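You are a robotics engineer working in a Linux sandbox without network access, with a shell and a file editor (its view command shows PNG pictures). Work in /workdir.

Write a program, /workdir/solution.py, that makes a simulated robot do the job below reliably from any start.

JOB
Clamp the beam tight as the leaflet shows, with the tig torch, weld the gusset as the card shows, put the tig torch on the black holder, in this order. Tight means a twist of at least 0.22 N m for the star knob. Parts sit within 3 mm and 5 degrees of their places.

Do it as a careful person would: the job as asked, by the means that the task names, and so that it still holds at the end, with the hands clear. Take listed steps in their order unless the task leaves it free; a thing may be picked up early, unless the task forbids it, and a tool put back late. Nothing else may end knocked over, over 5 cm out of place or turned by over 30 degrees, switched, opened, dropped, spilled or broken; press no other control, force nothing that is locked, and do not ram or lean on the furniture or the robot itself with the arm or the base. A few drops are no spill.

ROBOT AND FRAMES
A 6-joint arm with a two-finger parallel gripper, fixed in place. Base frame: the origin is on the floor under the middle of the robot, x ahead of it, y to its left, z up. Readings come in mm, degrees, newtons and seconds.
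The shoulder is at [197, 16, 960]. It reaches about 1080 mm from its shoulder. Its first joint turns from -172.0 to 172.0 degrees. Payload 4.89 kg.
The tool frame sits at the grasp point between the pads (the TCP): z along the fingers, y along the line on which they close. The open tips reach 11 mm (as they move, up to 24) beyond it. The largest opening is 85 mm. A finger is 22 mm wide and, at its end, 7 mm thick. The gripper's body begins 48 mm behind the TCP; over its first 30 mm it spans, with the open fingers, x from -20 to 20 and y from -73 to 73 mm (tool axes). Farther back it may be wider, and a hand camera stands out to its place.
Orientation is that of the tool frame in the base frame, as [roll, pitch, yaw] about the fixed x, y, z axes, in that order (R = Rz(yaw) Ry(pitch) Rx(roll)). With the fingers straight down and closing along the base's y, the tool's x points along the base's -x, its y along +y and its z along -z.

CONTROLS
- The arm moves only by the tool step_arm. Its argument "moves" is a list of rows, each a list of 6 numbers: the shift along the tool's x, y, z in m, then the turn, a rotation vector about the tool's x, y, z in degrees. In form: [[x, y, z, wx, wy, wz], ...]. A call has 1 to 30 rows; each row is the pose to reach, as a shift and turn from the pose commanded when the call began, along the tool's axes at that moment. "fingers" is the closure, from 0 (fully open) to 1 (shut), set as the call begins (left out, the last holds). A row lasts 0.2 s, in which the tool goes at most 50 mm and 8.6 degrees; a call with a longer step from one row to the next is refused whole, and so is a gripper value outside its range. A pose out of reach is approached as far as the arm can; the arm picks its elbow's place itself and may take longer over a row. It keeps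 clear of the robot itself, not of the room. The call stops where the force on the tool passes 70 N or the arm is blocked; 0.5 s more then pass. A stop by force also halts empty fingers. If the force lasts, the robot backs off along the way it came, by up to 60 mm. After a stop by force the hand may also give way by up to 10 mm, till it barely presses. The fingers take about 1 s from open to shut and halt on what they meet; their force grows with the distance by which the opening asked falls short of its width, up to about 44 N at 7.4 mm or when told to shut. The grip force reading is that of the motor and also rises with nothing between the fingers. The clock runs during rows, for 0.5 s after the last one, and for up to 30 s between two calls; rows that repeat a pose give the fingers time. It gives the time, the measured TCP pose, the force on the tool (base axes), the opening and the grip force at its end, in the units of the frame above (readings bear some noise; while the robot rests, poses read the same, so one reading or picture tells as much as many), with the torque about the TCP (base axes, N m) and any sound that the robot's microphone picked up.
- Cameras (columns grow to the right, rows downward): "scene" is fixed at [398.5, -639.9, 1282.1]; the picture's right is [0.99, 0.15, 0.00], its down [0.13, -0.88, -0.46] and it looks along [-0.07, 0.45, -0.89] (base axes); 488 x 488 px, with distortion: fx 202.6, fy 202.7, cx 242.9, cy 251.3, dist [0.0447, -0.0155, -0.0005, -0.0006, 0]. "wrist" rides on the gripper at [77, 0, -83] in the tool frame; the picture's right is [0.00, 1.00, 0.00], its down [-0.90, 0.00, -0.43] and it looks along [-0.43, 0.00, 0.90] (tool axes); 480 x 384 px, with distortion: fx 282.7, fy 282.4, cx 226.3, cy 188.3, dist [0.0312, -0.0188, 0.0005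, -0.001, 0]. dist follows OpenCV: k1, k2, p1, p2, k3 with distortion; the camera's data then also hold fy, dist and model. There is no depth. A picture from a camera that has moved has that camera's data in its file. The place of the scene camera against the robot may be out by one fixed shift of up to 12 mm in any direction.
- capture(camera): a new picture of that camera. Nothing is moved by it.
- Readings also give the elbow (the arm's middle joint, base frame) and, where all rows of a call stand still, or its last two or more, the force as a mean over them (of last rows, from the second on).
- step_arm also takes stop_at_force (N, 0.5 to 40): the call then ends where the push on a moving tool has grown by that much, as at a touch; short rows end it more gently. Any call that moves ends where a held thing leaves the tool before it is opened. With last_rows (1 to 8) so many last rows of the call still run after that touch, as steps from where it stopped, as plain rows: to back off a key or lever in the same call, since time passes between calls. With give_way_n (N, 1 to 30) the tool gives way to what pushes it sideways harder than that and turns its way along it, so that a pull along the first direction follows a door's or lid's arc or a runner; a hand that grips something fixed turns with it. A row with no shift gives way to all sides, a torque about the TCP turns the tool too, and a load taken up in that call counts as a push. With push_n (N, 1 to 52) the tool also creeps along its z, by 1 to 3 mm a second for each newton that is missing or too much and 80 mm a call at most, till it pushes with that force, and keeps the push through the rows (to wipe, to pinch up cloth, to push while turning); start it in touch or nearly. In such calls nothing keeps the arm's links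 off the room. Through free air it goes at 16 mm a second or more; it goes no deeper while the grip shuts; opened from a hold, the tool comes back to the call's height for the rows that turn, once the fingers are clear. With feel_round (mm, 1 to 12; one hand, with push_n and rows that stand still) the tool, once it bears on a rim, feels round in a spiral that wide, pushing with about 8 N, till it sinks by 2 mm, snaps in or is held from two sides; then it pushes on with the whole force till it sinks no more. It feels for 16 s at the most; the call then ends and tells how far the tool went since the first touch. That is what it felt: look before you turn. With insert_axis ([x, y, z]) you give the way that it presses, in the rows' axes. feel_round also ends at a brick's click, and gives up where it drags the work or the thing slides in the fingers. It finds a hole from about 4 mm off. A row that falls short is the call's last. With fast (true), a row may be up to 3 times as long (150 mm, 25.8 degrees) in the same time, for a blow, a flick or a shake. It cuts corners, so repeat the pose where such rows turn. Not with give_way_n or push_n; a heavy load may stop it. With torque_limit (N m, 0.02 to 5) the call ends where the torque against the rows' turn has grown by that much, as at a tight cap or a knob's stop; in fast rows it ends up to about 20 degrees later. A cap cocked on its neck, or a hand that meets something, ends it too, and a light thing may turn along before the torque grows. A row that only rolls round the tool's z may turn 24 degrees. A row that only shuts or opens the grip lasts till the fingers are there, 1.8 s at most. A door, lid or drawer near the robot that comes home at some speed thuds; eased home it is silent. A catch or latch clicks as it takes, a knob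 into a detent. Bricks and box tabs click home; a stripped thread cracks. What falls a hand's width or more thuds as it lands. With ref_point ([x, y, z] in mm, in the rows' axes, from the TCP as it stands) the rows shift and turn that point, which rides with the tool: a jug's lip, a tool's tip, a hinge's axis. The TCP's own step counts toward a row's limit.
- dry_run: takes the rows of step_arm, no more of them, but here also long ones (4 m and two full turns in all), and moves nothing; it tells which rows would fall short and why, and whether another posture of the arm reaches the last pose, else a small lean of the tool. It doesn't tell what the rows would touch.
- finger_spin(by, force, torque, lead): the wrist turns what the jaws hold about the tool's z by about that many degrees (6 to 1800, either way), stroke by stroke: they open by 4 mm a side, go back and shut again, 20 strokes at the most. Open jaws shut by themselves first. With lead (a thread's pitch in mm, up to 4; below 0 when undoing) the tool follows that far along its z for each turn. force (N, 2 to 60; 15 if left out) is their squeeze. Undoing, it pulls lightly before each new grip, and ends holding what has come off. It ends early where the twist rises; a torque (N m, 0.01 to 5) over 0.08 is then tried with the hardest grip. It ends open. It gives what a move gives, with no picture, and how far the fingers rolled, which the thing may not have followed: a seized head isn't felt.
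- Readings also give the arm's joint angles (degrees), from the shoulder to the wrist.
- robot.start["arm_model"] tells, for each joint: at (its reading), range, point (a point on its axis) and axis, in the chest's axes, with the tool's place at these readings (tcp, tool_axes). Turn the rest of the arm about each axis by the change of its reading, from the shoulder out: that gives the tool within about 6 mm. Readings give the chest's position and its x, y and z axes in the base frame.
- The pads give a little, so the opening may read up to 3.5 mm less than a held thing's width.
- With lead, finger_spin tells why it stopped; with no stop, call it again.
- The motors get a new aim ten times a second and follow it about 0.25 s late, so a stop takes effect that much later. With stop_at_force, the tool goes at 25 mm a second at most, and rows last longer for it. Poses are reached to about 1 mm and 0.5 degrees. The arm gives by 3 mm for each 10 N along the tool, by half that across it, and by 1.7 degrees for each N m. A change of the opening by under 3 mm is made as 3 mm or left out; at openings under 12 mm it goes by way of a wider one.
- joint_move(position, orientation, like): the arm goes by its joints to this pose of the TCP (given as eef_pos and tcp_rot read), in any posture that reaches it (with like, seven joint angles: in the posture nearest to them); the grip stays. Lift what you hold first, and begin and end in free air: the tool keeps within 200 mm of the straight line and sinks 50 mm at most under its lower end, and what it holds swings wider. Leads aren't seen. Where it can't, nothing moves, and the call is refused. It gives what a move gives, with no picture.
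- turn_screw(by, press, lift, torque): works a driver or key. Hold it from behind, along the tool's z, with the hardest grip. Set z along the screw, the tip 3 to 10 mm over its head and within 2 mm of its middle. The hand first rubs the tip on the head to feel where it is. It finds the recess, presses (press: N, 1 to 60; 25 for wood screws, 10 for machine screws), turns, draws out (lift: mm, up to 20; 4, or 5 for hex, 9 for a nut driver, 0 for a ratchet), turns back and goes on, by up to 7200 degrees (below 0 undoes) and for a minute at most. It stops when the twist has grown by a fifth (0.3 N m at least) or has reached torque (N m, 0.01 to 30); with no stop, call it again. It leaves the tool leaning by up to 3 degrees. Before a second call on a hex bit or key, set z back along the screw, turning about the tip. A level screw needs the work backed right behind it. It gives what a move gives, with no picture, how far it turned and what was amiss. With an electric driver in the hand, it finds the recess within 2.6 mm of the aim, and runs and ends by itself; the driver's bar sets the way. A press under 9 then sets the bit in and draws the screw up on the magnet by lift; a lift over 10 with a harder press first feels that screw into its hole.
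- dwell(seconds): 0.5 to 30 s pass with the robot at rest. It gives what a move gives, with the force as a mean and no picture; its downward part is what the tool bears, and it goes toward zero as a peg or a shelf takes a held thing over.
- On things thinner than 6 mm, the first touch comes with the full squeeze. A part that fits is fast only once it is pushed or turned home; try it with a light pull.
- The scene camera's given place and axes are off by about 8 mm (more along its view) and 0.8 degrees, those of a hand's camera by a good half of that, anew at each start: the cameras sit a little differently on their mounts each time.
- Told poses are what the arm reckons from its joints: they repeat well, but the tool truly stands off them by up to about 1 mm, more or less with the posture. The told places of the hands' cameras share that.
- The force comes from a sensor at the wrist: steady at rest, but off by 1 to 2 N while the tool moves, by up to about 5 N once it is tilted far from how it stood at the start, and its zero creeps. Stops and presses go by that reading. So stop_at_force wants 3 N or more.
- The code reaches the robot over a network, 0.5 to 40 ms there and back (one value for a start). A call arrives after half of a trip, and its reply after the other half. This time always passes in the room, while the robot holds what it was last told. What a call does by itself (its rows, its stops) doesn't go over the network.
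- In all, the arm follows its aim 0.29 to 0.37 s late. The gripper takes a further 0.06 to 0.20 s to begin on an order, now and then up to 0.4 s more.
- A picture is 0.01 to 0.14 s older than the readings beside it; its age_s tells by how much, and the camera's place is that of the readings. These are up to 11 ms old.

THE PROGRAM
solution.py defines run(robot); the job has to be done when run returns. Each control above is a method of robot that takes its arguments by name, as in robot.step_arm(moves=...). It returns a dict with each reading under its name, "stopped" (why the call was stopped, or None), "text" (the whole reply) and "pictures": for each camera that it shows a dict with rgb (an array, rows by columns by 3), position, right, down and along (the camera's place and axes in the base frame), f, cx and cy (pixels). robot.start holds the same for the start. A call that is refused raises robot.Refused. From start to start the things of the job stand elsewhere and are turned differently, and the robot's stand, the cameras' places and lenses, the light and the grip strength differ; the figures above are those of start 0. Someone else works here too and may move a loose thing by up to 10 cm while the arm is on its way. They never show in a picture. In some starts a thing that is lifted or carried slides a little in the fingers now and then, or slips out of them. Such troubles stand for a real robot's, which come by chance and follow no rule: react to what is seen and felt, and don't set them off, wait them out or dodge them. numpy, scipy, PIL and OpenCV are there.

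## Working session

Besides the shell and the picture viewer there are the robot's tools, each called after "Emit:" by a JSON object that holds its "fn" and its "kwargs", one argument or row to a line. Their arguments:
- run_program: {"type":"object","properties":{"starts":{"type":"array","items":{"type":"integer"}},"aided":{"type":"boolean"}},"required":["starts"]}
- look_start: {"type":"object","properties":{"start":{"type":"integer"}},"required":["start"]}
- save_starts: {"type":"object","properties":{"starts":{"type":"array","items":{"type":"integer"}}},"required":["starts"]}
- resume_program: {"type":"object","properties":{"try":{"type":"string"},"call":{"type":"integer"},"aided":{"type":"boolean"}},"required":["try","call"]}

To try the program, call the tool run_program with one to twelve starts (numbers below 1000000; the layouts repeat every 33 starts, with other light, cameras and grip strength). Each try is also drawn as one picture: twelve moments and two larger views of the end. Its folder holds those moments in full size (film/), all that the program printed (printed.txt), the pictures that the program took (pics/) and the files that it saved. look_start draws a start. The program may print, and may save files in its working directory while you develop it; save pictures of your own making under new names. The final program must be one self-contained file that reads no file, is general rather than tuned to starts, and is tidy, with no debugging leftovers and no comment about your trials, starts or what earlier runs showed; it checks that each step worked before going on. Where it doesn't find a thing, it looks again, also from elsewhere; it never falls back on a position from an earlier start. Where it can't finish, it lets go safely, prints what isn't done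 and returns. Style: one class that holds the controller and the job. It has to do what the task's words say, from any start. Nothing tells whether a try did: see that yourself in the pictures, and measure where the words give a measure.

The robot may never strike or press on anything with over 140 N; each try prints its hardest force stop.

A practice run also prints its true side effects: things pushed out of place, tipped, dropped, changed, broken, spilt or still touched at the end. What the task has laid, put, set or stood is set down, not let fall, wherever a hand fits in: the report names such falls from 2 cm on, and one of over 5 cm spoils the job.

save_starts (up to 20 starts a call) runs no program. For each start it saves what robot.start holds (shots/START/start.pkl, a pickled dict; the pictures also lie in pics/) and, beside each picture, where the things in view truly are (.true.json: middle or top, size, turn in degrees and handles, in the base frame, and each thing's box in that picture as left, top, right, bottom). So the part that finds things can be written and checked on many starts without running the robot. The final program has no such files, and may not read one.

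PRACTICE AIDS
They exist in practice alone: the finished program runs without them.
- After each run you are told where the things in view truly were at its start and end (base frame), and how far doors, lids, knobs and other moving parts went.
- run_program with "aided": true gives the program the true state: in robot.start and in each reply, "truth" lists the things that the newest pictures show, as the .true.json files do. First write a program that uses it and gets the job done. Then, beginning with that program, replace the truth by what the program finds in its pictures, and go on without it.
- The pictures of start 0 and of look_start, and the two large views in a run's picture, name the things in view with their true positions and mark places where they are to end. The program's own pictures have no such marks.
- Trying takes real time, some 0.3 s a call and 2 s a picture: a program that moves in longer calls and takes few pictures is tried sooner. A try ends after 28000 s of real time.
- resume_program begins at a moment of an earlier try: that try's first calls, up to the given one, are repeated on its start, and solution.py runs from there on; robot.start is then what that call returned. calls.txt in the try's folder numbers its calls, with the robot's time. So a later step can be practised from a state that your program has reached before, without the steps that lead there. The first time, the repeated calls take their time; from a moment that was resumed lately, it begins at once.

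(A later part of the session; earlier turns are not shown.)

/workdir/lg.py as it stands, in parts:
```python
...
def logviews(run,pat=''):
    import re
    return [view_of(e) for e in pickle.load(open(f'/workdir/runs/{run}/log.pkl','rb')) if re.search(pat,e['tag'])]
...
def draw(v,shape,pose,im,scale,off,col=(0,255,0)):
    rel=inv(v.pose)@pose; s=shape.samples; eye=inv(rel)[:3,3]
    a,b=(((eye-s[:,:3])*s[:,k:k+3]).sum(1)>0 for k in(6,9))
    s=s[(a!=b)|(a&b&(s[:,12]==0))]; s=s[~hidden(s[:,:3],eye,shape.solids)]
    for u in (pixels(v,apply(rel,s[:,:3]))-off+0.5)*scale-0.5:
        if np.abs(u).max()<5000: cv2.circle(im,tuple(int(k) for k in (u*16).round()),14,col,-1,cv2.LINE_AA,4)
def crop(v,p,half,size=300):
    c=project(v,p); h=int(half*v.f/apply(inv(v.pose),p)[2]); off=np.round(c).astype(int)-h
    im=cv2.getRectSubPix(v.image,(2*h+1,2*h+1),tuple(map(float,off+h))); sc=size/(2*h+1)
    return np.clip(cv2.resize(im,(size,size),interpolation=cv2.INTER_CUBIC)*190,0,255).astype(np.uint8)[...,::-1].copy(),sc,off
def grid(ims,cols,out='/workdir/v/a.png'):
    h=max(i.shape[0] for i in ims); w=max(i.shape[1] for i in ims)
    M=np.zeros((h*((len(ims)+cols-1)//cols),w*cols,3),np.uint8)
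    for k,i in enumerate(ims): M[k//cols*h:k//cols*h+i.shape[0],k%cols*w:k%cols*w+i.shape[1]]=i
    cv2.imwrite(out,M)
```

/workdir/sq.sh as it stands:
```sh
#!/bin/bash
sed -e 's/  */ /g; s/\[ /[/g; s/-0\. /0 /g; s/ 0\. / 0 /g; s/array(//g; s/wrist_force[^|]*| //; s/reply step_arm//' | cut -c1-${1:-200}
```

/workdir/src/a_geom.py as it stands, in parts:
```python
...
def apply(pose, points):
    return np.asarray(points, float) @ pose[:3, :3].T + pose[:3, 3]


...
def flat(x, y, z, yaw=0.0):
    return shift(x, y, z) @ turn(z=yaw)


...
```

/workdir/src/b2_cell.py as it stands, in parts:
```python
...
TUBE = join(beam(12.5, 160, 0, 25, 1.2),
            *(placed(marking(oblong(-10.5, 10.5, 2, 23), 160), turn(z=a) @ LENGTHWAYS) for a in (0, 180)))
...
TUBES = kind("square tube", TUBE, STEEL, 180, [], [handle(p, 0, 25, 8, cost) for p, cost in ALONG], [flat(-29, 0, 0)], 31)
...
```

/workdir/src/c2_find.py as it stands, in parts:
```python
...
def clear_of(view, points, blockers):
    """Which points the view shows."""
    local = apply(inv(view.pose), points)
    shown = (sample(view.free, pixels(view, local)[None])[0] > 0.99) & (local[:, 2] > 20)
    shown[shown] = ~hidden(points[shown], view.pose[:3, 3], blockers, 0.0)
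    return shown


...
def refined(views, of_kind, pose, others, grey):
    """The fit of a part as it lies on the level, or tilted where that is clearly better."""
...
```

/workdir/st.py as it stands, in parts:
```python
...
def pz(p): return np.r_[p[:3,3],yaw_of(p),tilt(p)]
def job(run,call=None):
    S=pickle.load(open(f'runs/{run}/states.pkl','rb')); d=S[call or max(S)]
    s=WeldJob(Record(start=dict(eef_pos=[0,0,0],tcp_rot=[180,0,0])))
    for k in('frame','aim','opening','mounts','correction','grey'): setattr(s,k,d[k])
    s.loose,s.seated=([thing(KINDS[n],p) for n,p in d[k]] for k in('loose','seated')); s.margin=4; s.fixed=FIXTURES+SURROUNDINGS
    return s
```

```bash
cd /workdir; cat lv.py lg.py st.py res.py | head -120; cat src/c_see.py
```

```text
import pickle,sys,cv2,numpy as np
# lv.py run cols scale pattern [first last]
L=pickle.load(open(sys.argv[1]+'/log.pkl','rb')); cols=int(sys.argv[2]); sc=float(sys.argv[3])
import re
E=[e for e in L if re.search(sys.argv[4],e['tag'])]
if len(sys.argv)>5: E=[e for e in E if int(sys.argv[5])<=e['call']<=int(sys.argv[6])]
ims=[]
for e in E:
    im=cv2.resize(np.array(e['pic']['rgb'],np.uint8)[::-1,::-1,::-1].copy(),None,fx=sc,fy=sc,interpolation=cv2.INTER_CUBIC if sc>1 else cv2.INTER_AREA)
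    cv2.putText(im,f"{e['call']} {e['tag']}",(3,14),0,.5,(0,255,255),1); ims.append(im)
while len(ims)%cols: ims.append(ims[0]*0)
cv2.imwrite('v/a.png',np.vstack([np.hstack(ims[i:i+cols]) for i in range(0,len(ims),cols)]))
from off import *
globals().update({k:v for k,v in load_src('a_geom','b_arm','b2_cell','c_see','c2_find','d_job').items() if k!='__name__'})
def view_of(e):
    p=e['pic']; v=Record(image=straightened(p),f=p['f'],centre=np.array([p['cx'],p['cy']]),pose=e['pose'],tool=e['tool'],opening=e['opening'],tag=e['tag'],call=e['call'],hold=e['hold'],truth=e['truth'],frame=e['frame'])
    v.edges=v.image; v.free=free_mask(v,4); return v
def logviews(run,pat=''):
    import re
    return [view_of(e) for e in pickle.load(open(f'/workdir/runs/{run}/log.pkl','rb')) if re.search(pat,e['tag'])]
def rect(v,o,ex,ey,w,h,res,tick=10):
    X,Y=np.meshgrid(np.arange(0,w,res),np.arange(0,h,res)); P=np.array(o)+X[...,None]*np.array(ex)+Y[...,None]*np.array(ey)
    im=cv2.remap(v.image,project(v,P).astype(np.float32),None,cv2.INTER_CUBIC); im=(np.clip(im*0.8,0,1)**0.7*255).astype(np.uint8)[...,::-1].copy()
    for a in np.arange(0,w,tick):
        cv2.putText(im,f'{(np.array(o)+a*np.array(ex))@np.abs(ex):.0f}',(int(a/res),10),0,.33,(0,0,255),1)
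        for b in np.arange(0,h,tick): cv2.circle(im,(int(a/res),int(b/res)),1,(0,255,0),-1)
    for b in np.arange(tick,h,tick): cv2.putText(im,f'{(np.array(o)+b*np.array(ey))@np.abs(ey):.0f}',(0,int(b/res)),0,.33,(0,0,255),1)
    return im
def draw(v,shape,pose,im,scale,off,col=(0,255,0)):
    rel=inv(v.pose)@pose; s=shape.samples; eye=inv(rel)[:3,3]
    a,b=(((eye-s[:,:3])*s[:,k:k+3]).sum(1)>0 for k in(6,9))
    s=s[(a!=b)|(a&b&(s[:,12]==0))]; s=s[~hidden(s[:,:3],eye,shape.solids)]
    for u in (pixels(v,apply(rel,s[:,:3]))-off+0.5)*scale-0.5:
        if np.abs(u).max()<5000: cv2.circle(im,tuple(int(k) for k in (u*16).round()),14,col,-1,cv2.LINE_AA,4)
def crop(v,p,half,size=300):
    c=project(v,p); h=int(half*v.f/apply(inv(v.pose),p)[2]); off=np.round(c).astype(int)-h
    im=cv2.getRectSubPix(v.image,(2*h+1,2*h+1),tuple(map(float,off+h))); sc=size/(2*h+1)
    return np.clip(cv2.resize(im,(size,size),interpolation=cv2.INTER_CUBIC)*190,0,255).astype(np.uint8)[...,::-1].copy(),sc,off
def grid(ims,cols,out='/workdir/v/a.png'):
    h=max(i.shape[0] for i in ims); w=max(i.shape[1] for i in ims)
    M=np.zeros((h*((len(ims)+cols-1)//cols),w*cols,3),np.uint8)
    for k,i in enumerate(ims): M[k//cols*h:k//cols*h+i.shape[0],k%cols*w:k%cols*w+i.shape[1]]=i
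    cv2.imwrite(out,M)
from lg import *
import time
np.set_printoptions(suppress=True,precision=1,linewidth=200)
KINDS={k.name:k for k in KIT+(TORCHES,)}
def pz(p): return np.r_[p[:3,3],yaw_of(p),tilt(p)]
def job(run,call=None):
    S=pickle.load(open(f'runs/{run}/states.pkl','rb')); d=S[call or max(S)]
    s=WeldJob(Record(start=dict(eef_pos=[0,0,0],tcp_rot=[180,0,0])))
    for k in('frame','aim','opening','mounts','correction','grey'): setattr(s,k,d[k])
    s.loose,s.seated=([thing(KINDS[n],p) for n,p in d[k]] for k in('loose','seated')); s.margin=4; s.fixed=FIXTURES+SURROUNDINGS
    return s
# res.py run call [extra.py]: build dev solution with a restored state
import pickle,sys,subprocess,numpy as np
S=pickle.load(open(f'runs/{sys.argv[1]}/states.pkl','rb'))
print(sorted(S))
d=S[int(sys.argv[2])]
def r(o):
    if isinstance(o,np.ndarray): return 'np.array(%r)'%o.tolist()
    if isinstance(o,dict): return '{'+','.join(f'{k!r}:{r(v)}' for k,v in o.items())+'}'
    if isinstance(o,list): return '['+','.join(map(r,o))+']'
    if isinstance(o,tuple): return '('+','.join(map(r,o))+',)'
    if isinstance(o,np.floating): return repr(float(o))
    return repr(o)
subprocess.run(['./mk.sh','dev.py']+sys.argv[3:])
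s=open('solution.py').read().replace('RESUME=None','RESUME='+r(d)); open('solution.py','w').write(s)


# --------------------------------------------------------------------------------------- seeing
# A view holds an undistorted picture, the camera's pose and a mask of what the hand leaves free.


def straightened(picture):
    """The picture without lens distortion, scaled so that its light parts are about 1."""
    f, cx, cy = picture["f"], picture["cx"], picture["cy"]
    lens = np.array([[f, 0, cx], [0, picture.get("fy", f), cy], [0, 0, 1]])
    ideal = np.array([[f, 0, cx], [0, f, cy], [0, 0, 1]])
    rgb = np.asarray(picture["rgb"], np.float32)
    maps = cv2.initUndistortRectifyMap(lens, np.asarray(picture.get("dist", np.zeros(5)), float), None, ideal,
                                       rgb.shape[1::-1], cv2.CV_32FC1)
    image = cv2.remap(rgb, *maps, cv2.INTER_CUBIC, borderMode=cv2.BORDER_REPLICATE)
    return cv2.GaussianBlur(image, (0, 0), 0.6) / np.float32(max(np.percentile(rgb[:220].mean(2), 80), 20))


def pixels(view, local):
    """Where points given in the camera's frame lie in the picture."""
    return local[..., :2] / np.maximum(local[..., 2:], 1.0) * view.f + view.centre


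def project(view, points):
    return pixels(view, apply(inv(view.pose), points))


def sample(image, uv, outside=0.0):
    """Reads an image at an array of pixel positions with two or more leading axes."""
    uv = np.asarray(uv, np.float32)
    values = cv2.remap(image, uv.reshape(len(uv), -1, 2), None, cv2.INTER_LINEAR,
                       borderMode=cv2.BORDER_CONSTANT, borderValue=(outside,) * 3)
    return values.reshape(uv.shape[:-1] + image.shape[2:])


def free_mask(view, margin):
    """1 where the picture shows the room, 0 where it shows the hand and along its border."""
    mask = np.zeros(view.image.shape[:2], np.uint8)
    for block in hand_blocks(view.opening)[:9]:
        corners = project(view, apply(view.tool, list(product(block[:2], block[2:4], block[4:]))))
        cv2.fillConvexPoly(mask, cv2.convexHull(np.clip(corners, -3000, 3000).round().astype(np.int32)), 1)
    mask[[0, -1]] = mask[:, [0, -1]] = 1
    return (cv2.distanceTransform(1 - mask, cv2.DIST_L2, 3) > margin).astype(np.float32)


def level_grid(x0, x1, y0, y1, z, step):
    x, y = np.meshgrid(np.arange(x0, x1, step), np.arange(y0, y1, step), indexing="ij")
    return np.stack([x, y, np.full_like(x, z, dtype=float)], -1)


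def peaks(score, floor, spacing, most):
    """The indices of the highest local maxima of a map."""
    tops = np.argwhere((score >= ndimage.maximum_filter(score, spacing)) & (score > floor))
    return [tuple(t) for t in tops[np.argsort(-score[tuple(tops.T)])][:most]]


def facing(shape, eye):
    """The edge samples that show from a point, and which of them are on the outline."""
    s = shape.samples
    first, second = (((eye - s[:, :3]) * s[:, k:k + 3]).sum(1) > 0 for k in (6, 9))
    keep = (first != second) | (first & second & (s[:, 12] == 0))
    keep[keep] = ~hidden(s[keep, :3], eye, shape.solids)
    return s[keep], (first != second)[keep]


def edge_matches(view, shape, relative, blockers, reach):
    """Pairs the shape's visible edge samples with the picture's edges up to reach pixels off."""
    s, outline = facing(shape, inv(relative)[:3, 3])
    local = apply(relative, s[:, :3])
    keep = (sample(view.free, pixels(view, local)[None])[0] > 0.99) & (local[:, 2] > 20)
    keep[keep] = ~hidden(apply(view.pose, local[keep]), view.pose[:3, 3], blockers, 0.0)
    s, outline, local = s[keep], outline[keep], local[keep]
    if len(s) < 3:
        return None
    uv = pixels(view, local)
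    along = pixels(view, local + s[:, 3:6] @ relative[:3, :3].T) - uv
    length = np.linalg.norm(along, axis=1) * local[:, 2] / view.f
    along = unit(along)
    normal = along[:, ::-1] * [1, -1]
    offsets = np.arange(-reach - 1, reach + 1.01, 0.5)
    line = uv[:, None] + offsets[:, None] * normal[:, None]
    profile = sum(sample(view.edges, line + k * along[:, None]) for k in (-1.2, 0, 1.2)) / 3
    slope = np.linalg.norm(profile[:, 2:] - profile[:, :-2], axis=2)
    before, middle, after = slope[:, :-2], slope[:, 1:-1], slope[:, 2:]
    merit = (middle >= before) * (middle > after) * middle ** 0.6 * np.exp(-(offsets[2:-2] / reach) ** 2)
    best = np.arange(len(s)), merit.argmax(1)
    bend = np.maximum(2 * middle[best] - before[best] - after[best], 1e-6)
    offset = offsets[2:-2][best[1]] + np.clip(0.25 * (after[best] - before[best]) / bend, -0.25, 0.25)
    contrast = (merit[best] > 0) * middle[best] ** 2 / (middle[best] ** 2 + 0.03 ** 2)
    return Record(view=view, samples=s, normal=normal, goal=(uv * normal).sum(1) + offset, offset=offset,
                  contrast=contrast, share=np.minimum(length, 1) * np.where(outline, 1.0, 0.4))


def fit_edges(views, shape, locate, spread, blockers=(), reaches=(5, 4, 2.5, 1.5, 1.5)):
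    """Finds the numbers x that lay the shape, at locate(view, x) in each camera, on the pictures' edges.

    spread is how far each number is expected to stray from 0. Also gives the share of the visible
    edges that the pictures bear out, and how many samples were visible.
    """
    spread = np.asarray(spread, float)
    x = np.zeros(len(spread))
    for reach in reaches:
        found = [edge_matches(v, shape, locate(v, x), blockers, reach) for v in views]
        found = [m for m in found if m]
        if not found:
            return x, 0.0, 0.0

        def misfit(numbers):
            return np.concatenate([(pixels(m.view, apply(locate(m.view, numbers), m.samples[:, :3])) * m.normal).sum(1) - m.goal
                                   for m in found])

        share = np.concatenate([m.share for m in found])
        trust = share * np.concatenate([m.contrast for m in found])
        start = misfit(x)
        slopes = np.stack([(misfit(x + d) - start) / 0.01 for d in np.diag(0.01 * spread)], 1)
        step = np.zeros(len(x))
        for _ in range(4):
            weight = trust / (1 + ((start + slopes @ step) / (0.35 * reach)) ** 2)
            step = -np.linalg.solve(slopes.T * weight @ slopes + np.eye(len(x)), slopes.T * weight @ start + x / spread)
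        x = x + step * spread
    return x, trust @ np.exp(-(start + slopes @ step) ** 2) / share.sum(), share.sum()


def fit_pose(views, shape, pose, axes, spread, blockers=(), reaches=(5, 4, 2.5, 1.5, 1.5)):
    """Refines a pose; spread gives the leeway of three shifts along the axes and three turns about them."""
    loose, rest = np.flatnonzero(spread), inv(axes) @ pose
    moved = lambda x: axes @ untwist(np.bincount(loose, x, 6)) @ rest
    x, support, seen = fit_edges(views, shape, lambda view, x: inv(view.pose) @ moved(x),
                                 np.asarray(spread, float)[loose], blockers, reaches)
    return Record(pose=moved(x), support=support, seen=seen)


def ring_spots(view, middle, reach=420):
    """Where yellow rings with a dark middle lie on the level plane through a point."""
    step = 1.5
    grid = level_grid(middle[0] - reach, middle[0] + reach, middle[1] - reach, middle[1] + reach, middle[2], step)
    uv = project(view, grid)
    level = sample(view.image, uv)
    yellow = level[..., :2].min(2) - 0.6 * level[..., 2]
    radius = np.hypot(*np.mgrid[-10:11, -10:11]) * step
    pattern = np.where(radius < 5.5, -1.0, (radius > 8) & (radius < 11.5)).astype(np.float32)
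    score = np.pad(cv2.matchTemplate(yellow, cv2.GaussianBlur(pattern, (0, 0), 1), cv2.TM_CCOEFF_NORMED), 10)
    score *= ndimage.minimum_filter(sample(view.free, uv), 13) > 0.5
    return np.array([grid[p] for p in peaks(score, 0.55, 11, 16)]).reshape(-1, 3)


def jig_from_spots(spots, eye):
    """The jig pose that puts most holes on the spots, and their number."""
    holes, marks = HOLES @ [1, 1j], spots[:, :2] @ [1, 1j]
    best = (0, 0, None)
    for (i, j), (a, b) in product(combinations(range(len(holes)), 2), permutations(marks, 2)):
        scale = (b - a) / (holes[j] - holes[i])
        if not 0.85 < abs(scale) < 1.15:
            continue
        misses = np.abs((a + scale * (holes - holes[i]))[:, None] - marks)
        hit = misses.min(1) < 3.5
        scale, origin = np.polyfit(holes[hit], marks[misses.argmin(1)[hit]], 1)
        if (hit.sum(), -misses.min(1)[hit].sum()) > best[:2]:
            middle = eye + (np.array([origin.real, origin.imag, spots[0, 2]]) - eye) / abs(scale)
            best = hit.sum(), -misses.min(1)[hit].sum(), flat(*middle, np.angle(scale, deg=True))
    return best[2], best[0]


def ring_middle(view, point, reach):
    """The pixel at the middle of the yellow ring that lies near a point of the plate, or None."""
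    step, half = 0.4, reach + 14
    grid = level_grid(point[0] - half, point[0] + half, point[1] - half, point[1] + half, point[2], step)
    uv = project(view, grid)
    level = sample(view.image, uv)
    off_ring = np.abs(np.hypot(*np.mgrid[-34:35, -34:35]) * step - 9.75).astype(np.float32)
    band = off_ring < 3.4
    score = cv2.matchTemplate(level[..., :2].mean(2) - level[..., 2], np.clip((1.65 - off_ring) / 0.7, -1, 1),
                              cv2.TM_CCOEFF_NORMED, mask=band.astype(np.float32))
    score = np.nan_to_num(score, posinf=0, neginf=0)
    i, j = np.unravel_index(score.argmax(), score.shape)
    if score[i, j] < 0.7 or min(i, j) == 0 or max(i, j) == len(score) - 1:
        return None
    if sample(view.free, uv[i:i + 69, j:j + 69])[band].min() < 0.5:
        return None
    fine = [step * (c - a) / (4 * b - 2 * a - 2 * c) for a, b, c in (score[i - 1:i + 2, j], score[i, j - 1:j + 2])]
    return project(view, grid[i + 34, j + 34] + [*fine, 0])


def calibrated(views):
    """The jig's pose and the camera's error on its mount that best explain the rings in the views."""
    spread = np.array([8, 8, 8, 1.5, 4, 4, 5, 0.5, 0.5, 0.5])
    camera = lambda view, x: inv(flat(*x[:4])) @ view.pose @ untwist(x[4:])
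    x = np.zeros(len(spread))
    for reach in (18, 4):
        seen = [(view, hole, ring_middle(Record(**{**vars(view), "pose": camera(view, x)}), hole, reach))
                for view in views for hole in np.c_[HOLES, np.zeros(len(HOLES))]]
        seen = [s for s in seen if s[2] is not None]
        if len(seen) < 10:
            return None
        misfit = lambda x: np.ravel([pixels(view, apply(inv(camera(view, x)), hole)) - uv for view, hole, uv in seen])
        x = least_squares(lambda x: np.r_[misfit(x) / 0.3, x / spread], x, loss="soft_l1").x
    return Record(jig=flat(*x[:4]), mount=untwist(x[4:]), error=np.median(np.abs(misfit(x))), count=len(seen))
```

```bash
cd /workdir; sed -n '/take False/q;p' runs/024_start93/dev.txt >/dev/null; grep -n '^\[253' runs/024_start93/dev.txt | ./sq.sh 150; python3 lv.py runs/024_start93 3 0.9 "loc rib|hover rib" 244 257; cat src/a_geom.py | sed -n 1,214p
```

```text
104:[253 t=420] . rib [-98. 422. -6.] 0 138 0.73 0.82 304 -30.0 True
105:[253 t=420] . rib [-98. 422. -6.] 90 138 0.70 0.82 374 3.5 0
106:[253 t=420] . rib [-98. 422. -6.] 0 -41 0.55 0.82 463 3.4 0
107:[253 t=420] locate rib [-102.4 423.5 13.1 150.8 0.4] -> close [[-98.3, 422.3, -18. , 138.5, 0 ])] d[-0.4 -1.1 -3. 0 0. 1.7] sup 0.25 col 0.48 seen
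108:[253 t=420] take False 84.8
109:[253 t=420] plan rib [-98.3 422.3 -18. 138.5 0 ] c0.3 lean 0/0 skew 0 open 39/33 0s
"""Builds the short beam in its jig as the leaflet shows, welds the gusset and puts the torch back.

Lengths are in mm, angles in degrees, poses are 4x4 matrices. The jig frame has its origin in the
middle of the plate's top, x across the plate away from the robot, y along it and z up.
"""
from functools import lru_cache
from itertools import chain, combinations, islice, permutations, product
from types import SimpleNamespace as Record

import cv2
import numpy as np
from scipy import ndimage
from scipy.optimize import least_squares
from scipy.spatial.transform import Rotation

# ---------------------------------------------------------------------------------------- poses

UP = np.array([0.0, 0.0, 1.0])


def unit(v):
    v = np.asarray(v, float)
    return v / np.maximum(np.linalg.norm(v, axis=-1, keepdims=True), 1e-9)


def shift(x=0.0, y=0.0, z=0.0):
    pose = np.eye(4)
    pose[:3, 3] = x, y, z
    return pose


def turn(x=0.0, y=0.0, z=0.0):
    """The turn about a rotation vector."""
    pose = np.eye(4)
    pose[:3, :3] = Rotation.from_rotvec([x, y, z], degrees=True).as_matrix()
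    return pose


def inv(pose):
    return np.linalg.inv(pose)


def apply(pose, points):
    return np.asarray(points, float) @ pose[:3, :3].T + pose[:3, 3]


def twist(pose):
    """A pose as its shift and rotation vector."""
    return np.r_[pose[:3, 3], Rotation.from_matrix(pose[:3, :3]).as_rotvec(degrees=True)]


def untwist(six):
    return shift(*six[:3]) @ turn(*six[3:])


def yaw_of(pose):
    return np.degrees(np.arctan2(pose[1, 0], pose[0, 0]))


def wrap(angle, period=360.0):
    return (angle + period / 2) % period - period / 2


def apart(first, second):
    """The distance and the angle between two poses."""
    return np.linalg.norm(twist(inv(first) @ second).reshape(2, 3), axis=1)


def tilt(pose):
    """How far a pose's z axis is from the vertical."""
    return np.degrees(np.arccos(min(abs(pose[2, 2]), 1.0)))


def about(point, pose):
    """The same turn, about another point."""
    return shift(*point) @ pose @ shift(*-np.asarray(point))


def aligning(source, goal):
    """The least turn that takes one direction to another."""
    axis = np.cross(source, goal)
    return turn(*unit(axis) * np.degrees(np.arctan2(np.linalg.norm(axis), np.dot(source, goal))))


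def line(start, goal, step):
    """The poses on the straight way from one pose to another, at most step mm and 6 degrees apart."""
    way = twist(inv(start) @ goal)
    count = int(max(apart(start, goal) / (step, 6))) + 1
    return [start @ untwist(way * (k + 1) / count) for k in range(count)]


def mean_pose(poses):
    return poses[0] @ untwist(np.mean([twist(inv(poses[0]) @ p) for p in poses], 0))


def flat(x, y, z, yaw=0.0):
    return shift(x, y, z) @ turn(z=yaw)


def hand(x, y, z, heading=0.0, lean=0.0):
    """A tool pose, fingers down. The camera looks toward heading; lean swings its view down."""
    return flat(x, y, z, heading) @ turn(y=180 + lean)


# --------------------------------------------------------------------------------------- shapes
# A shape is a set of convex solids (as planes) with sample points on their edges. Each sample
# holds: point, tangent, the normals of the two faces that meet there, and whether it is smooth.


def shape_of(samples, solids, corners):
    bounds = np.reshape([(c.min(0), c.max(0)) for c in corners], (-1, 2, 3))
    return Record(samples=samples, solids=solids, corners=corners, bounds=bounds)


def edge(a, b, n1, n2, smooth=0.0, step=2.5):
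    a, b = np.asarray(a, float), np.asarray(b, float)
    count = max(1, int(round(np.linalg.norm(b - a) / step)))
    points = a + (np.arange(count)[:, None] + 0.5) / count * (b - a)
    return np.c_[points, np.tile(np.r_[unit(b - a), n1, n2, smooth], (count, 1))]


def loft(rings, smooth=False, step=2.5):
    """The convex solid through a stack of (outline, z); the outlines run counterclockwise."""
    rings = [np.c_[np.asarray(outline, float), np.full(len(outline), z)] for outline, z in rings]
    count = len(rings[0])
    sides = [unit(np.cross(np.roll(lo, -1, 0) - lo, hi - lo)) for lo, hi in zip(rings, rings[1:])]
    faces = [np.tile([0, 0, -1.0], (count, 1)), *sides, np.tile([0, 0, 1.0], (count, 1))]
    samples = []
    for k, ring in enumerate(rings):
        for i in range(count):
            samples.append(edge(ring[i], ring[(i + 1) % count], faces[k][i], faces[k + 1][i], 0, step))
            if k < len(sides):
                samples.append(edge(ring[i], rings[k + 1][i], sides[k][i - 1], sides[k][i], smooth, step))
    planes = [np.c_[n, (n * ring).sum(1)] for n, ring in zip(sides, rings)]
    planes.append([[0, 0, -1, -rings[0][0, 2]], [0, 0, 1, rings[-1][0, 2]]])
    return shape_of(np.vstack(samples), [np.vstack(planes)], [np.vstack(rings)])


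def oblong(x0, x1, y0, y1):
    return [(x0, y0), (x1, y0), (x1, y1), (x0, y1)]


def circle(radius, count=24, x=0.0, y=0.0):
    angles = np.arange(count) * 2 * np.pi / count
    return np.c_[x + radius * np.cos(angles), y + radius * np.sin(angles)]


def box(x0, x1, y0, y1, z0, z1, step=2.5):
    outline = oblong(x0, x1, y0, y1)
    return loft([(outline, z0), (outline, z1)], step=step)


def lathe(profile, x=0.0, y=0.0):
    """A convex solid of revolution from (radius, z) pairs."""
    return loft([(circle(radius, 24, x, y), z) for radius, z in profile], smooth=True)


def rounded_box(x, y, z, radius):
    """A box that reaches x, y and z to either side, with all its edges rounded."""
    arc = circle(radius, 12)[:4]
    rings = [([(i * (x - radius + size * a / radius), j * (y - radius + size * b / radius))
               for i, j in ((1, 1), (-1, 1), (-1, -1), (1, -1)) for a, b in arc[::i * j]], side * (z - radius + height))
             for side in (-1, 1) for size, height in np.maximum(arc, (0.3, 0))[::side]]
    return loft(rings)


def outlined(shape):
    """The shape with no edges but its outline."""
    return shape_of(np.c_[shape.samples[:, :12], np.ones(len(shape.samples))], shape.solids, shape.corners)


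def cable(radius, *points):
    """A chain of square rods through the points."""
    return join(*(placed(box(-radius, radius, -radius, radius, -2, np.linalg.norm(way) + 2, 99), shift(*a) @ aligning(UP, unit(way)))
                  for a, way in zip(points, np.diff(points, axis=0))))


def marking(outline, z):
    """An outline on a level face: a painted ring or the mouth of a hole."""
    ring = np.c_[np.asarray(outline, float), np.full(len(outline), z)]
    samples = [edge(a, b, (0, 0, 1), (0, 0, -1)) for a, b in zip(ring, np.roll(ring, -1, 0))]
    return shape_of(np.vstack(samples), [], [])


def filled(surface, *pieces):
    """A shape with the edges of a surface that isn't convex, and convex pieces as its body."""
    body = join(*pieces)
    return shape_of(surface.samples, body.solids, body.corners)


def join(*shapes):
    return shape_of(np.vstack([s.samples for s in shapes]), [p for s in shapes for p in s.solids],
                    [c for s in shapes for c in s.corners])


def placed(shape, pose):
    s, rot = shape.samples, pose[:3, :3]
    samples = np.c_[apply(pose, s[:, :3]), s[:, 3:6] @ rot.T, s[:, 6:9] @ rot.T, s[:, 9:12] @ rot.T, s[:, 12]]
    solids = [np.c_[p[:, :3] @ rot.T, p[:, 3] + p[:, :3] @ rot.T @ pose[:3, 3]] for p in shape.solids]
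    return shape_of(samples, solids, [apply(pose, c) for c in shape.corners])


def hidden(points, eye, solids, grow=-0.3):
    """Which points have one of the solids between them and the eye."""
    rays = eye - points
    out = np.zeros(len(points), bool)
    for planes in solids:
        slope = rays @ planes[:, :3].T
        slope[np.abs(slope) < 1e-9] = 1e-9
        reach = (planes[:, 3] + grow - points @ planes[:, :3].T) / slope
        enter = np.where(slope < 0, reach, 0).max(1)
        leave = np.where(slope > 0, reach, 1).min(1)
        out |= np.maximum(enter, 0) < leave
    return out
```

View /workdir/v/a.png

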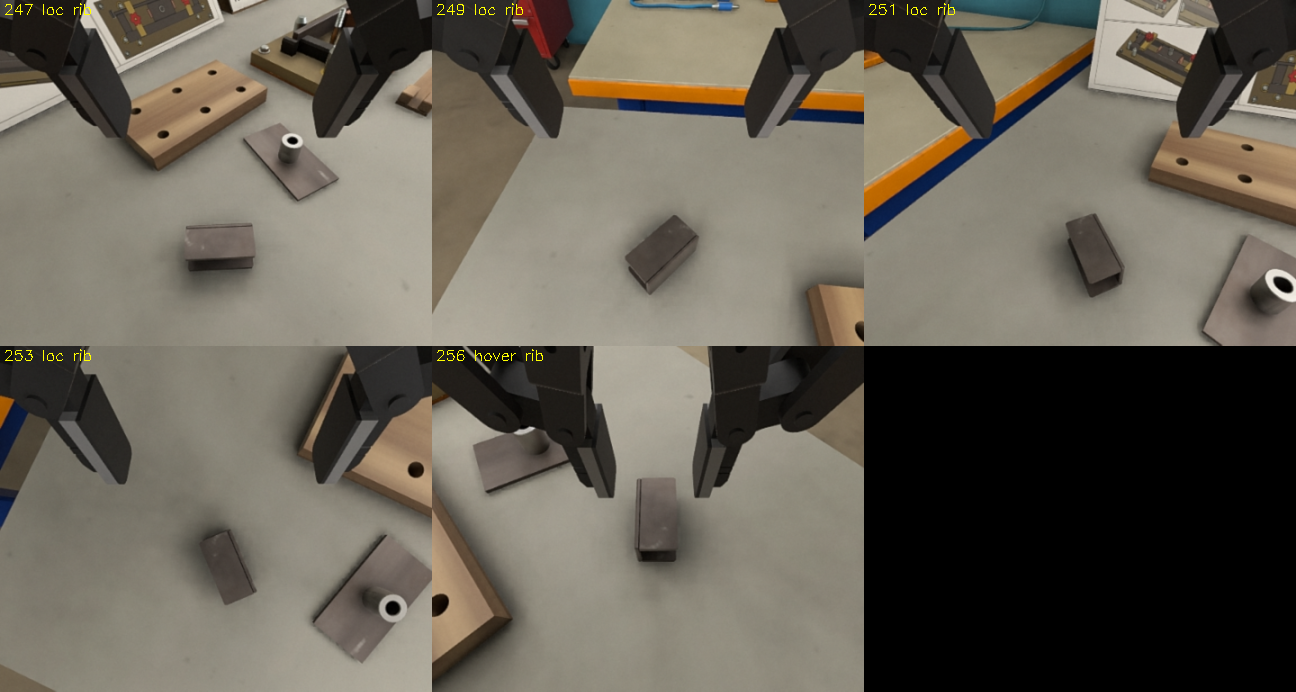

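```bash
cd /workdir; for f in runs/*/dev.txt; do grep -H -A40 'left the tool' $f | grep -E 'left the tool|\] locate' | awk '/left the tool/{print; n=1; next} n==1{print; n=0}' ; done | sed 's/runs.//; s/.dev.txt//; s/ | tcp_rot.*width/ w/; s/: the held.*//; s/ d\[.*//' | ./sq.sh 170; grep -c . runs/*/dev.txt | wc -l; grep -l 'TIGHT' runs/*/dev.txt | wc -l;  grep -h 'slip' runs/*/printed.txt | sort | uniq -c
```

```text
012_start7:[267 t=468]  t: 470.0 | eef_pos: [556.7, 224.7, 854.9] w: 0.0 | grip_force: 33.6 | joint angles: [10.1, 19.2, 0.0, 113.1, 132.1, 89.9, -26.6] | elbow: [196.1, 
019_start31:[74 t=130]  eef_pos: [441.2, -375.1, 815.8] w: 0.0 | stopped in row 5
019_start31-[92 t=161] locate pin [-223.2 297. 14.4 7.7 0.1] -> WIDE [[-225.8, 298.9, -10. , -52.1, 90. ])]
022_start31:[106 t=178]  eef_pos: [782.0, -516.9, 815.3] w: 0.0 | stopped in row 4
022_start31-[116 t=199] locate pin [118.5 437.7 14.2 7.7 0.3] -> close [[117.9, 437.7, -18. , 0 , 0 ])]
022_start31:[201 t=355]  eef_pos: [414.5, -400.2, 799.4] w: 0.0 | stopped in row 4
022_start31-[211 t=376] locate pin [-187.2 257.9 21.6 -4. 89.9] -> close [[-188.2, 257.3, -10.8, 174. , 82. ])]
024_start84:[112 t=174]  eef_pos: [118.7, 424.1, 816.3] w: 0.0 | stopped in row 4
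024_start84-[122 t=195] locate pin [-218.6 317.6 13.5 7.5 0.1] -> close [[-216.8, 318.4, -18. , 0 , 0 ])]
024_start88:[252 t=364]  eef_pos: [619.7, -71.1, 800.9] w: 0.0 | stopped in row 4
024_start88-[274 t=398] locate square tube [-181.2 28.7 14.4 178.4 0.3] -> WIDE [[-181.2, 28.7, -18. , 178.5, 0 ])]
024_start88:[303 t=438]  eef_pos: [753.2, -97.4, 830.6] w: 0.0 | stopped in row 8
024_start88-[325 t=473] locate square tube [-47.8 2.5 44.4 179.5 0 ] -> WIDE [[-94. , 12. , -18. , -0.3, 0 ])]
024_start93:[106 t=161]  eef_pos: [428.3, 447.2, 815.6] w: 0.0 | stopped in row 5
024_start93-[116 t=184] locate pin [-181.8 164.6 13.5 -0.3 0.1] -> close [[-181.6, 165.2, -10. , 173.2, 90. ])]
024_start93:[243 t=399]  eef_pos: [300.9, 687.5, 805.7] w: 0.0 | stopped in row 5
024_start93-[253 t=420] locate rib [-102.4 423.5 13.1 150.8 0.4] -> close [[-98.3, 422.3, -18. , 138.5, 0 ])]
024_start93:[470 t=726]  eef_pos: [425.9, 494.5, 806.6] w: 0.0 | stopped in row 4
024_start93-[480 t=745] locate rib [-149.6 198.9 13.7 -90.2 0.4] -> close [[-153.9, 180.7, -5.5, 93.8, 90. ])]
22
8
      5 The pin slipped out of the fingers.
      2 The rib slipped out of the fingers.
      2 The square tube slipped out of the fingers.
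```

```bash
cd /workdir; W=150 ./rep.sh 024_start70 024_start84; grep -h touch runs/024_start{70,84}/dev.txt; grep -n -B3 -A3 'left the tool' runs/024_start93/dev.txt | tail -8 | ./sq.sh 170
```

```text
## 024_start70
[68 t=90] survey missing [] [('pin', [92.2, 194.9, -10. , -4.4, 90. ]))] 86
[97 t=165] lower False [0.3 0.9 14. -0.1 0.1 0 ]
[101 t=170] lower False [-0.2 0.4 14. -0.1 0.1 0 ]
[135 t=226] lower False [0.1 0.6 13.8 0.1 -0.1 0.2]
[139 t=231] lower False [-0.3 0.1 14. 0.1 -0.1 0.2]
[161 t=266] plan PARK [-82.5 262. -10. -4.4 90. ] pin [92.2 194.9 -10. -4.4 90. ] c0.0 lean 0/0 skew 0 open 30/24 2s
[170 t=283] plan PARK [-82.5 261.9 -10. -4. 90. ] pin [91.9 194.7 -10. -4. 90. ] c0.0 lean 0/0 skew 0 open 30/24 2s
[193 t=322] plan pin [-82.4 261.4 -10. -4.1 90. ] c7.0 lean 40/50 skew 0 open 30/24 1s
[206 t=347] lower True [-0.1 0.4 1.9 0.1 -0.1 0.2]
[246 t=404] locate flat bar [-127. 20.1 -15.4 180. 0 ] -> WIDE [[-126.4, 20.3, -14.2, -180. , 0 ])] d[-0.1 -0.1 0.2 0.1 0.2 0 ] sup 0.45 col 0.44 seen
[262 t=425] locate flat bar [-126.4 20.3 -14.2 -180. 0 ] -> WIDE [[-126.3, 20.1, -14.1, 180. , 0 ])] d[-0.1 -0.3 0 0. 0 0. ] sup 0.38 col 0.38 seen 60
[346 t=572] plan PUSH [-101. -213.3 -18. -0.9 0 ] [-121. -178.7 -18. -0.9 0 ] [-101. -213.3 18.1 -120.9 0 ] c3.2 7s
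[351 t=591] plan PUSH [-101.2 -213.3 -18. -0.8 0 ] [-121.2 -178.6 -18. -0.8 0 ] [-101.2 -213.3 18.1 -120.8 0 ] c3.2 4s
[356 t=603]  eef_pos: [681.9, -430.5, 775.3] | tcp_rot: [-179.7, -0.2, -120.8] | width: 0.0
[398 t=866] plan PARK [-60. -250. -18. -43.1 0 ] star knob [132.9 -314. -18. 46.9 0 ] c3.3 lean 35/35 skew 0 open 49/43 2s
[403 t=875] plan PARK [-60. -250. -18. -43.6 0 ] star knob [133.2 -314.2 -18. 46.4 0 ] c3.3 lean 35/35 skew 0 open 49/43 1s
[459 t=1147] seam 59.0..74.0
[473 t=1168] touch (-43.0, 2.0) -1.4007152073388198 [-0.09, -0.32, 1.32] [-13.6 -42.5 24.3]
[478 t=1188] seam 145.0..181.0
## 024_start84
[74 t=103] survey missing [] [] 73
[112 t=174]  eef_pos: [118.7, 424.1, 816.3] | tcp_rot: [179.9, 0.1, -37.6] | width: 0.0 | stopped in row 4: the held thing left the tool; the commande
[122 t=195] take False 84.9
[135 t=218] lower False [0.1 -0.8 12. -0.1 -0.1 -0.1]
[139 t=222] lower False [0.6 0.2 14. 0 0.3 -0.1]
[143 t=227] lower False [0.8 -0.8 11.9 -0.1 -0.2 0.4]
[208 t=332] grasped nomarks w 24.8 true [-3.2 0.4 0.5] tilt 0/0
[211 t=336] held [0. 0 0 0 0 0.] w 24.8 true [-2.4 0.1 -0.2] tilt 0/0
[216 t=346] plan flat bar [-91.9 -33.2 -18. 179.9 0 ] c7.6 lean 10/10 skew 0 open 14/16 5s
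[221 t=360] plan flat bar [-92.5 -33.3 -18. 179.9 0 ] c7.6 lean 10/10 skew 0 open 14/16 6s
[250 t=418] lower False [0.4 0.8 25.2 0.1 -0.2 0.2]
[254 t=422] lower False [0.1 0.3 25.4 0.1 -0.2 -0.3]
[258 t=427] lower False [-0.1 0.7 25.3 0 0.2 0.2]
[314 t=527] plan PUSH [194.2 -344.5 -18. 165.3 0 ] [154.2 -344.5 -18. 165.3 0 ] [191.8 -345.1 20.3 -164.7 30. ] c4.1 20s
[319 t=558] plan PUSH [194.3 -344.5 -18. 165.2 0 ] [154.3 -344.5 -18. 165.2 0 ] [191.9 -343.9 20.3 165.2 30. ] c4.1 21s
[324 t=584]  eef_pos: [866.4, 232.1, 775.3] | tcp_rot: [-179.8, 30.9, -150.0] | width: 0.0 | stopped in row 9: the force on the tool changed by as muc
[338 t=611] locate strap [177.8 -347.5 -18. 165.2 0 ] -> WIDE [[175.4, -357.6, -18. , 158.2, 0 ])] d[0. 0 0 0. 0 -0.1] sup 0.51 col 0.42 seen 516
[338 t=611] plan PUSH [175.4 -357.6 -18. 158.2 0 ] [135.4 -357.6 -18. 158.2 0 ] [176.4 -364.2 19.6 98.2 10. ] c3.2 12s
[342 t=634] plan PUSH [175.6 -358. -18. 158.1 0 ] [135.6 -358. -18. 158.1 0 ] [176.5 -364.6 19.6 98.1 10. ] c3.2 11s
[347 t=654]  eef_pos: [853.4, 192.9, 777.0] | tcp_rot: [179.8, 10.0, 143.0] | width: 0.0
[368 t=697] sits strap d[1. -1.7 0 0. 0 0.2] sup 0.86 col 0.83 seen 105
[425 t=1114] seam 69.0..90.0
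[427 t=1116] held [0. 0 0. 0 0 0.] w 22.1 true [1. -0.2 1. ] tilt 3/0
[442 t=1138] touch (-43.0, 2.0) -4.24894996245682 [0.54, -0.39, 2.03] [-13.6 -43.2 21.3]
[445 t=1143] held [0. 0 0. 0 0 0.] w 22.1 true [1.1 0.4 0.4] tilt 3/0
[464 t=1176] seam 71.0..90.0
[478 t=1196] touch (-42.0, 2.25) -1.7825768936647677 [0.22, 0.07, 0.01] [-14.3 -42. 23.7]
[483 t=1216] seam 157.0..192.0
[485 t=1219] held [0. 0 0. 0 0. 0.] w 22.1 true [1.4 0.5 1.9] tilt 3/0
[390 t=668]    reply step_arm eef_pos: [810.4, -354.5, 835.5] | tcp_rot: [179.9, -0.9, -0.3] | wrist_force: [0.2, -0.1, 2.0] | mean force: [-0.76, -0.07, 8.17] | width: 35.3 | the tool went since the first touch: [-0.3, 0.0, 0.0] | stopped in row 3: it sank and bears again, or is held from two sides; the commanded pose is now the measured one
[436 t=941]    reply step_arm eef_pos: [810.6, -144.7, 835.7] | tcp_rot: [-179.8, 0.5, 179.8] | wrist_force: [-0.4, -0.3, 1.7] | mean force: [-1.17, 0.5, 8.06] | width: 35.3 | the tool went since the first touch: [-0.1, 0.0, 0.0] | stopped in row 3: it sank and bears again, or is held from two sides; the commanded pose is now the measured one
[473 t=1168]   touch (-43.0, 2.0) -1.4007152073388198 [-0.09, -0.32, 1.32] [-13.6 -42.5  24.3]
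[381 t=714]    reply step_arm eef_pos: [577.4, 286.0, 836.8] | tcp_rot: [179.9, 0.4, -135.4] | wrist_force: [0.2, 0.1, 1.1] | mean force: [0.44, 1.58, 7.89] | width: 35.2 | the tool went since the first touch: [-0.1, -0.1, 0.0] | stopped in row 3: it sank and bears again, or is held from two sides; the commanded pose is now the measured one
[402 t=906]    reply step_arm eef_pos: [428.6, 435.0, 836.7] | tcp_rot: [179.9, -0.7, 104.8] | wrist_force: [0.0, 0.5, 1.2] | mean force: [-0.87, 1.77, 8.32] | width: 35.2 | the tool went since the first touch: [0.0, -0.3, 0.0] | stopped in row 3: it sank and bears again, or is held from two sides; the commanded pose is now the measured one
[442 t=1138]   touch (-43.0, 2.0) -4.24894996245682 [0.54, -0.39, 2.03] [-13.6 -43.2  21.3]
[478 t=1196]   touch (-42.0, 2.25) -1.7825768936647677 [0.22, 0.07, 0.01] [-14.3 -42.   23.7]
--
252-[462 t=715] plan rib [-149.9 198.9 -18. -89.7 0 ] c2.0 lean 0/0 skew 0 open 39/33 1s
253-[465 t=721] hover rib d[-0.2 0.4 0 0. 0 -0.4] sup 0.60 col 0.82 seen 72
254-[469 t=726] grasped sup 0.87 n 20 w 24.8 true [-0.5 -0.3 0.3] tilt 90/0
255:[470 t=726]  eef_pos: [425.9, 494.5, 806.6] | tcp_rot: [-179.6, 0.2, -135.2] | width: 0.0 | stopped in row 4: the held thing left the tool; the commanded pose is now 
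256-[480 t=745] . rib [-155. 193. -5.] 90 94 0.68 0.82 347 -30.0 True
257-[480 t=745] . rib [-155. 193. -6.] 0 94 0.64 0.82 299 3.5 0
258-[480 t=745] . rib [-155. 193. -5.] 0 -86 0.47 0.82 436 3.4 0
```

```bash
cd /workdir; cat > w12.py <<'E'
from st import *
V=[v for v in logviews('024_start88','loc square') if 159<v.call<=165]
ims=[]
P=flat(-183.1,29.4,-18,178.4)
for v in V[:2]:
    im=np.clip(cv2.resize(v.image,None,fx=1.4,fy=1.4,interpolation=cv2.INTER_CUBIC)*190,0,255).astype(np.uint8)[...,::-1].copy()
    draw(v,TUBE,P,im,1.4,np.zeros(2)); ims.append(im[::-1,::-1])
    print(v.call,v.pose[:3,3])
grid(ims,2)
s=job('024_start88',159)
for n in(2,):
    f=refined(V[:n],TUBES,P,s.fixed,s.grey); print(pz(f.pose),f.support,f.colour,f.seen)
E
python3 w12.py
```

```text
162 [-212.4  203.9  175.3]
164 [-220.2  -75.4  176.1]
[-181.7   27.5  -18.   178.3    0. ] 0.4334508344688031 0.79517174 372.11372188067446
```

View /workdir/v/a.png

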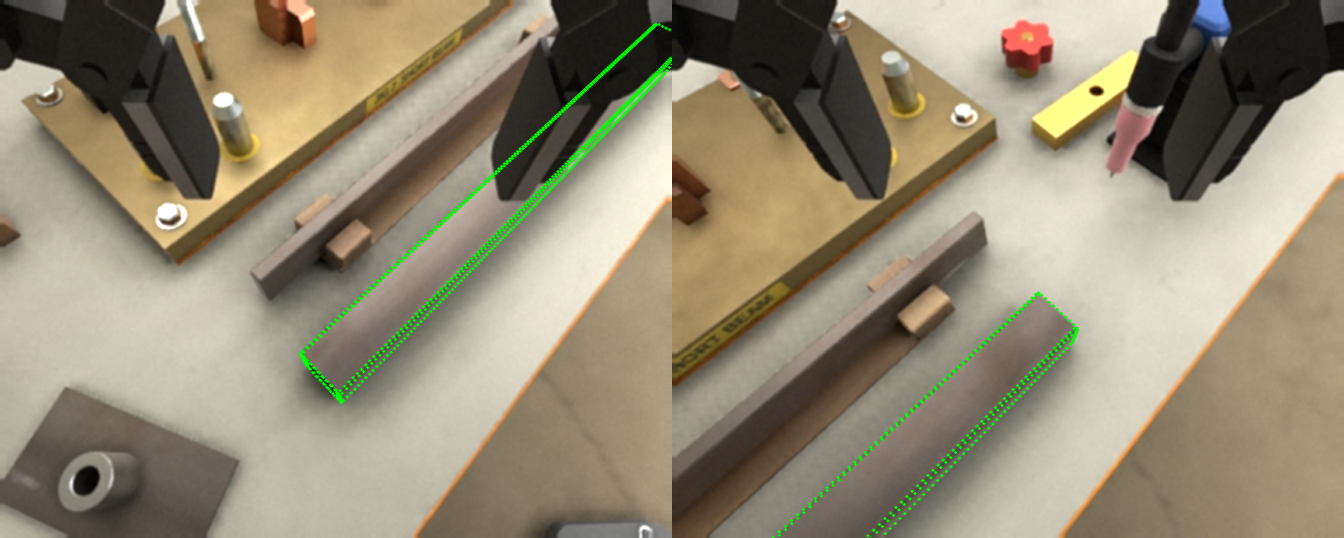

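```bash
cd /workdir; cat > w13.py <<'E'
from st import *
V=[v for v in logviews('024_start93','rib')]
ims=[]
P=flat(-98.3,422.3,-18,138.5)
for v in [v for v in V if 244<v.call<=256]:
    ims.append(crop(v,apply(P,(0,0,12)),36,256)[0][::-1,::-1])
P=flat(-155,193,-18,94)
for v in [v for v in V if 470<v.call<=484][:5]:
    ims.append(crop(v,apply(P,(0,0,12)),36,256)[0][::-1,::-1])
P=flat(-169.8,260.1,-18,137)
S=logviews('024_start93','survey|hover rib')
S=[v for v in S if v.call<=223 and clear_of(v,apply(P,[(0,0,12)]),()).all()]
S.sort(key=lambda v:np.linalg.norm(v.pose[:3,3]-P[:3,3]))
for v in S[:5]: ims.append(crop(v,apply(P,(0,0,12)),36,256)[0][::-1,::-1])
grid([np.clip(i*1.6,0,255).astype(np.uint8) for i in ims],5)
E
python3 w13.py
```

```text
(no output)
```

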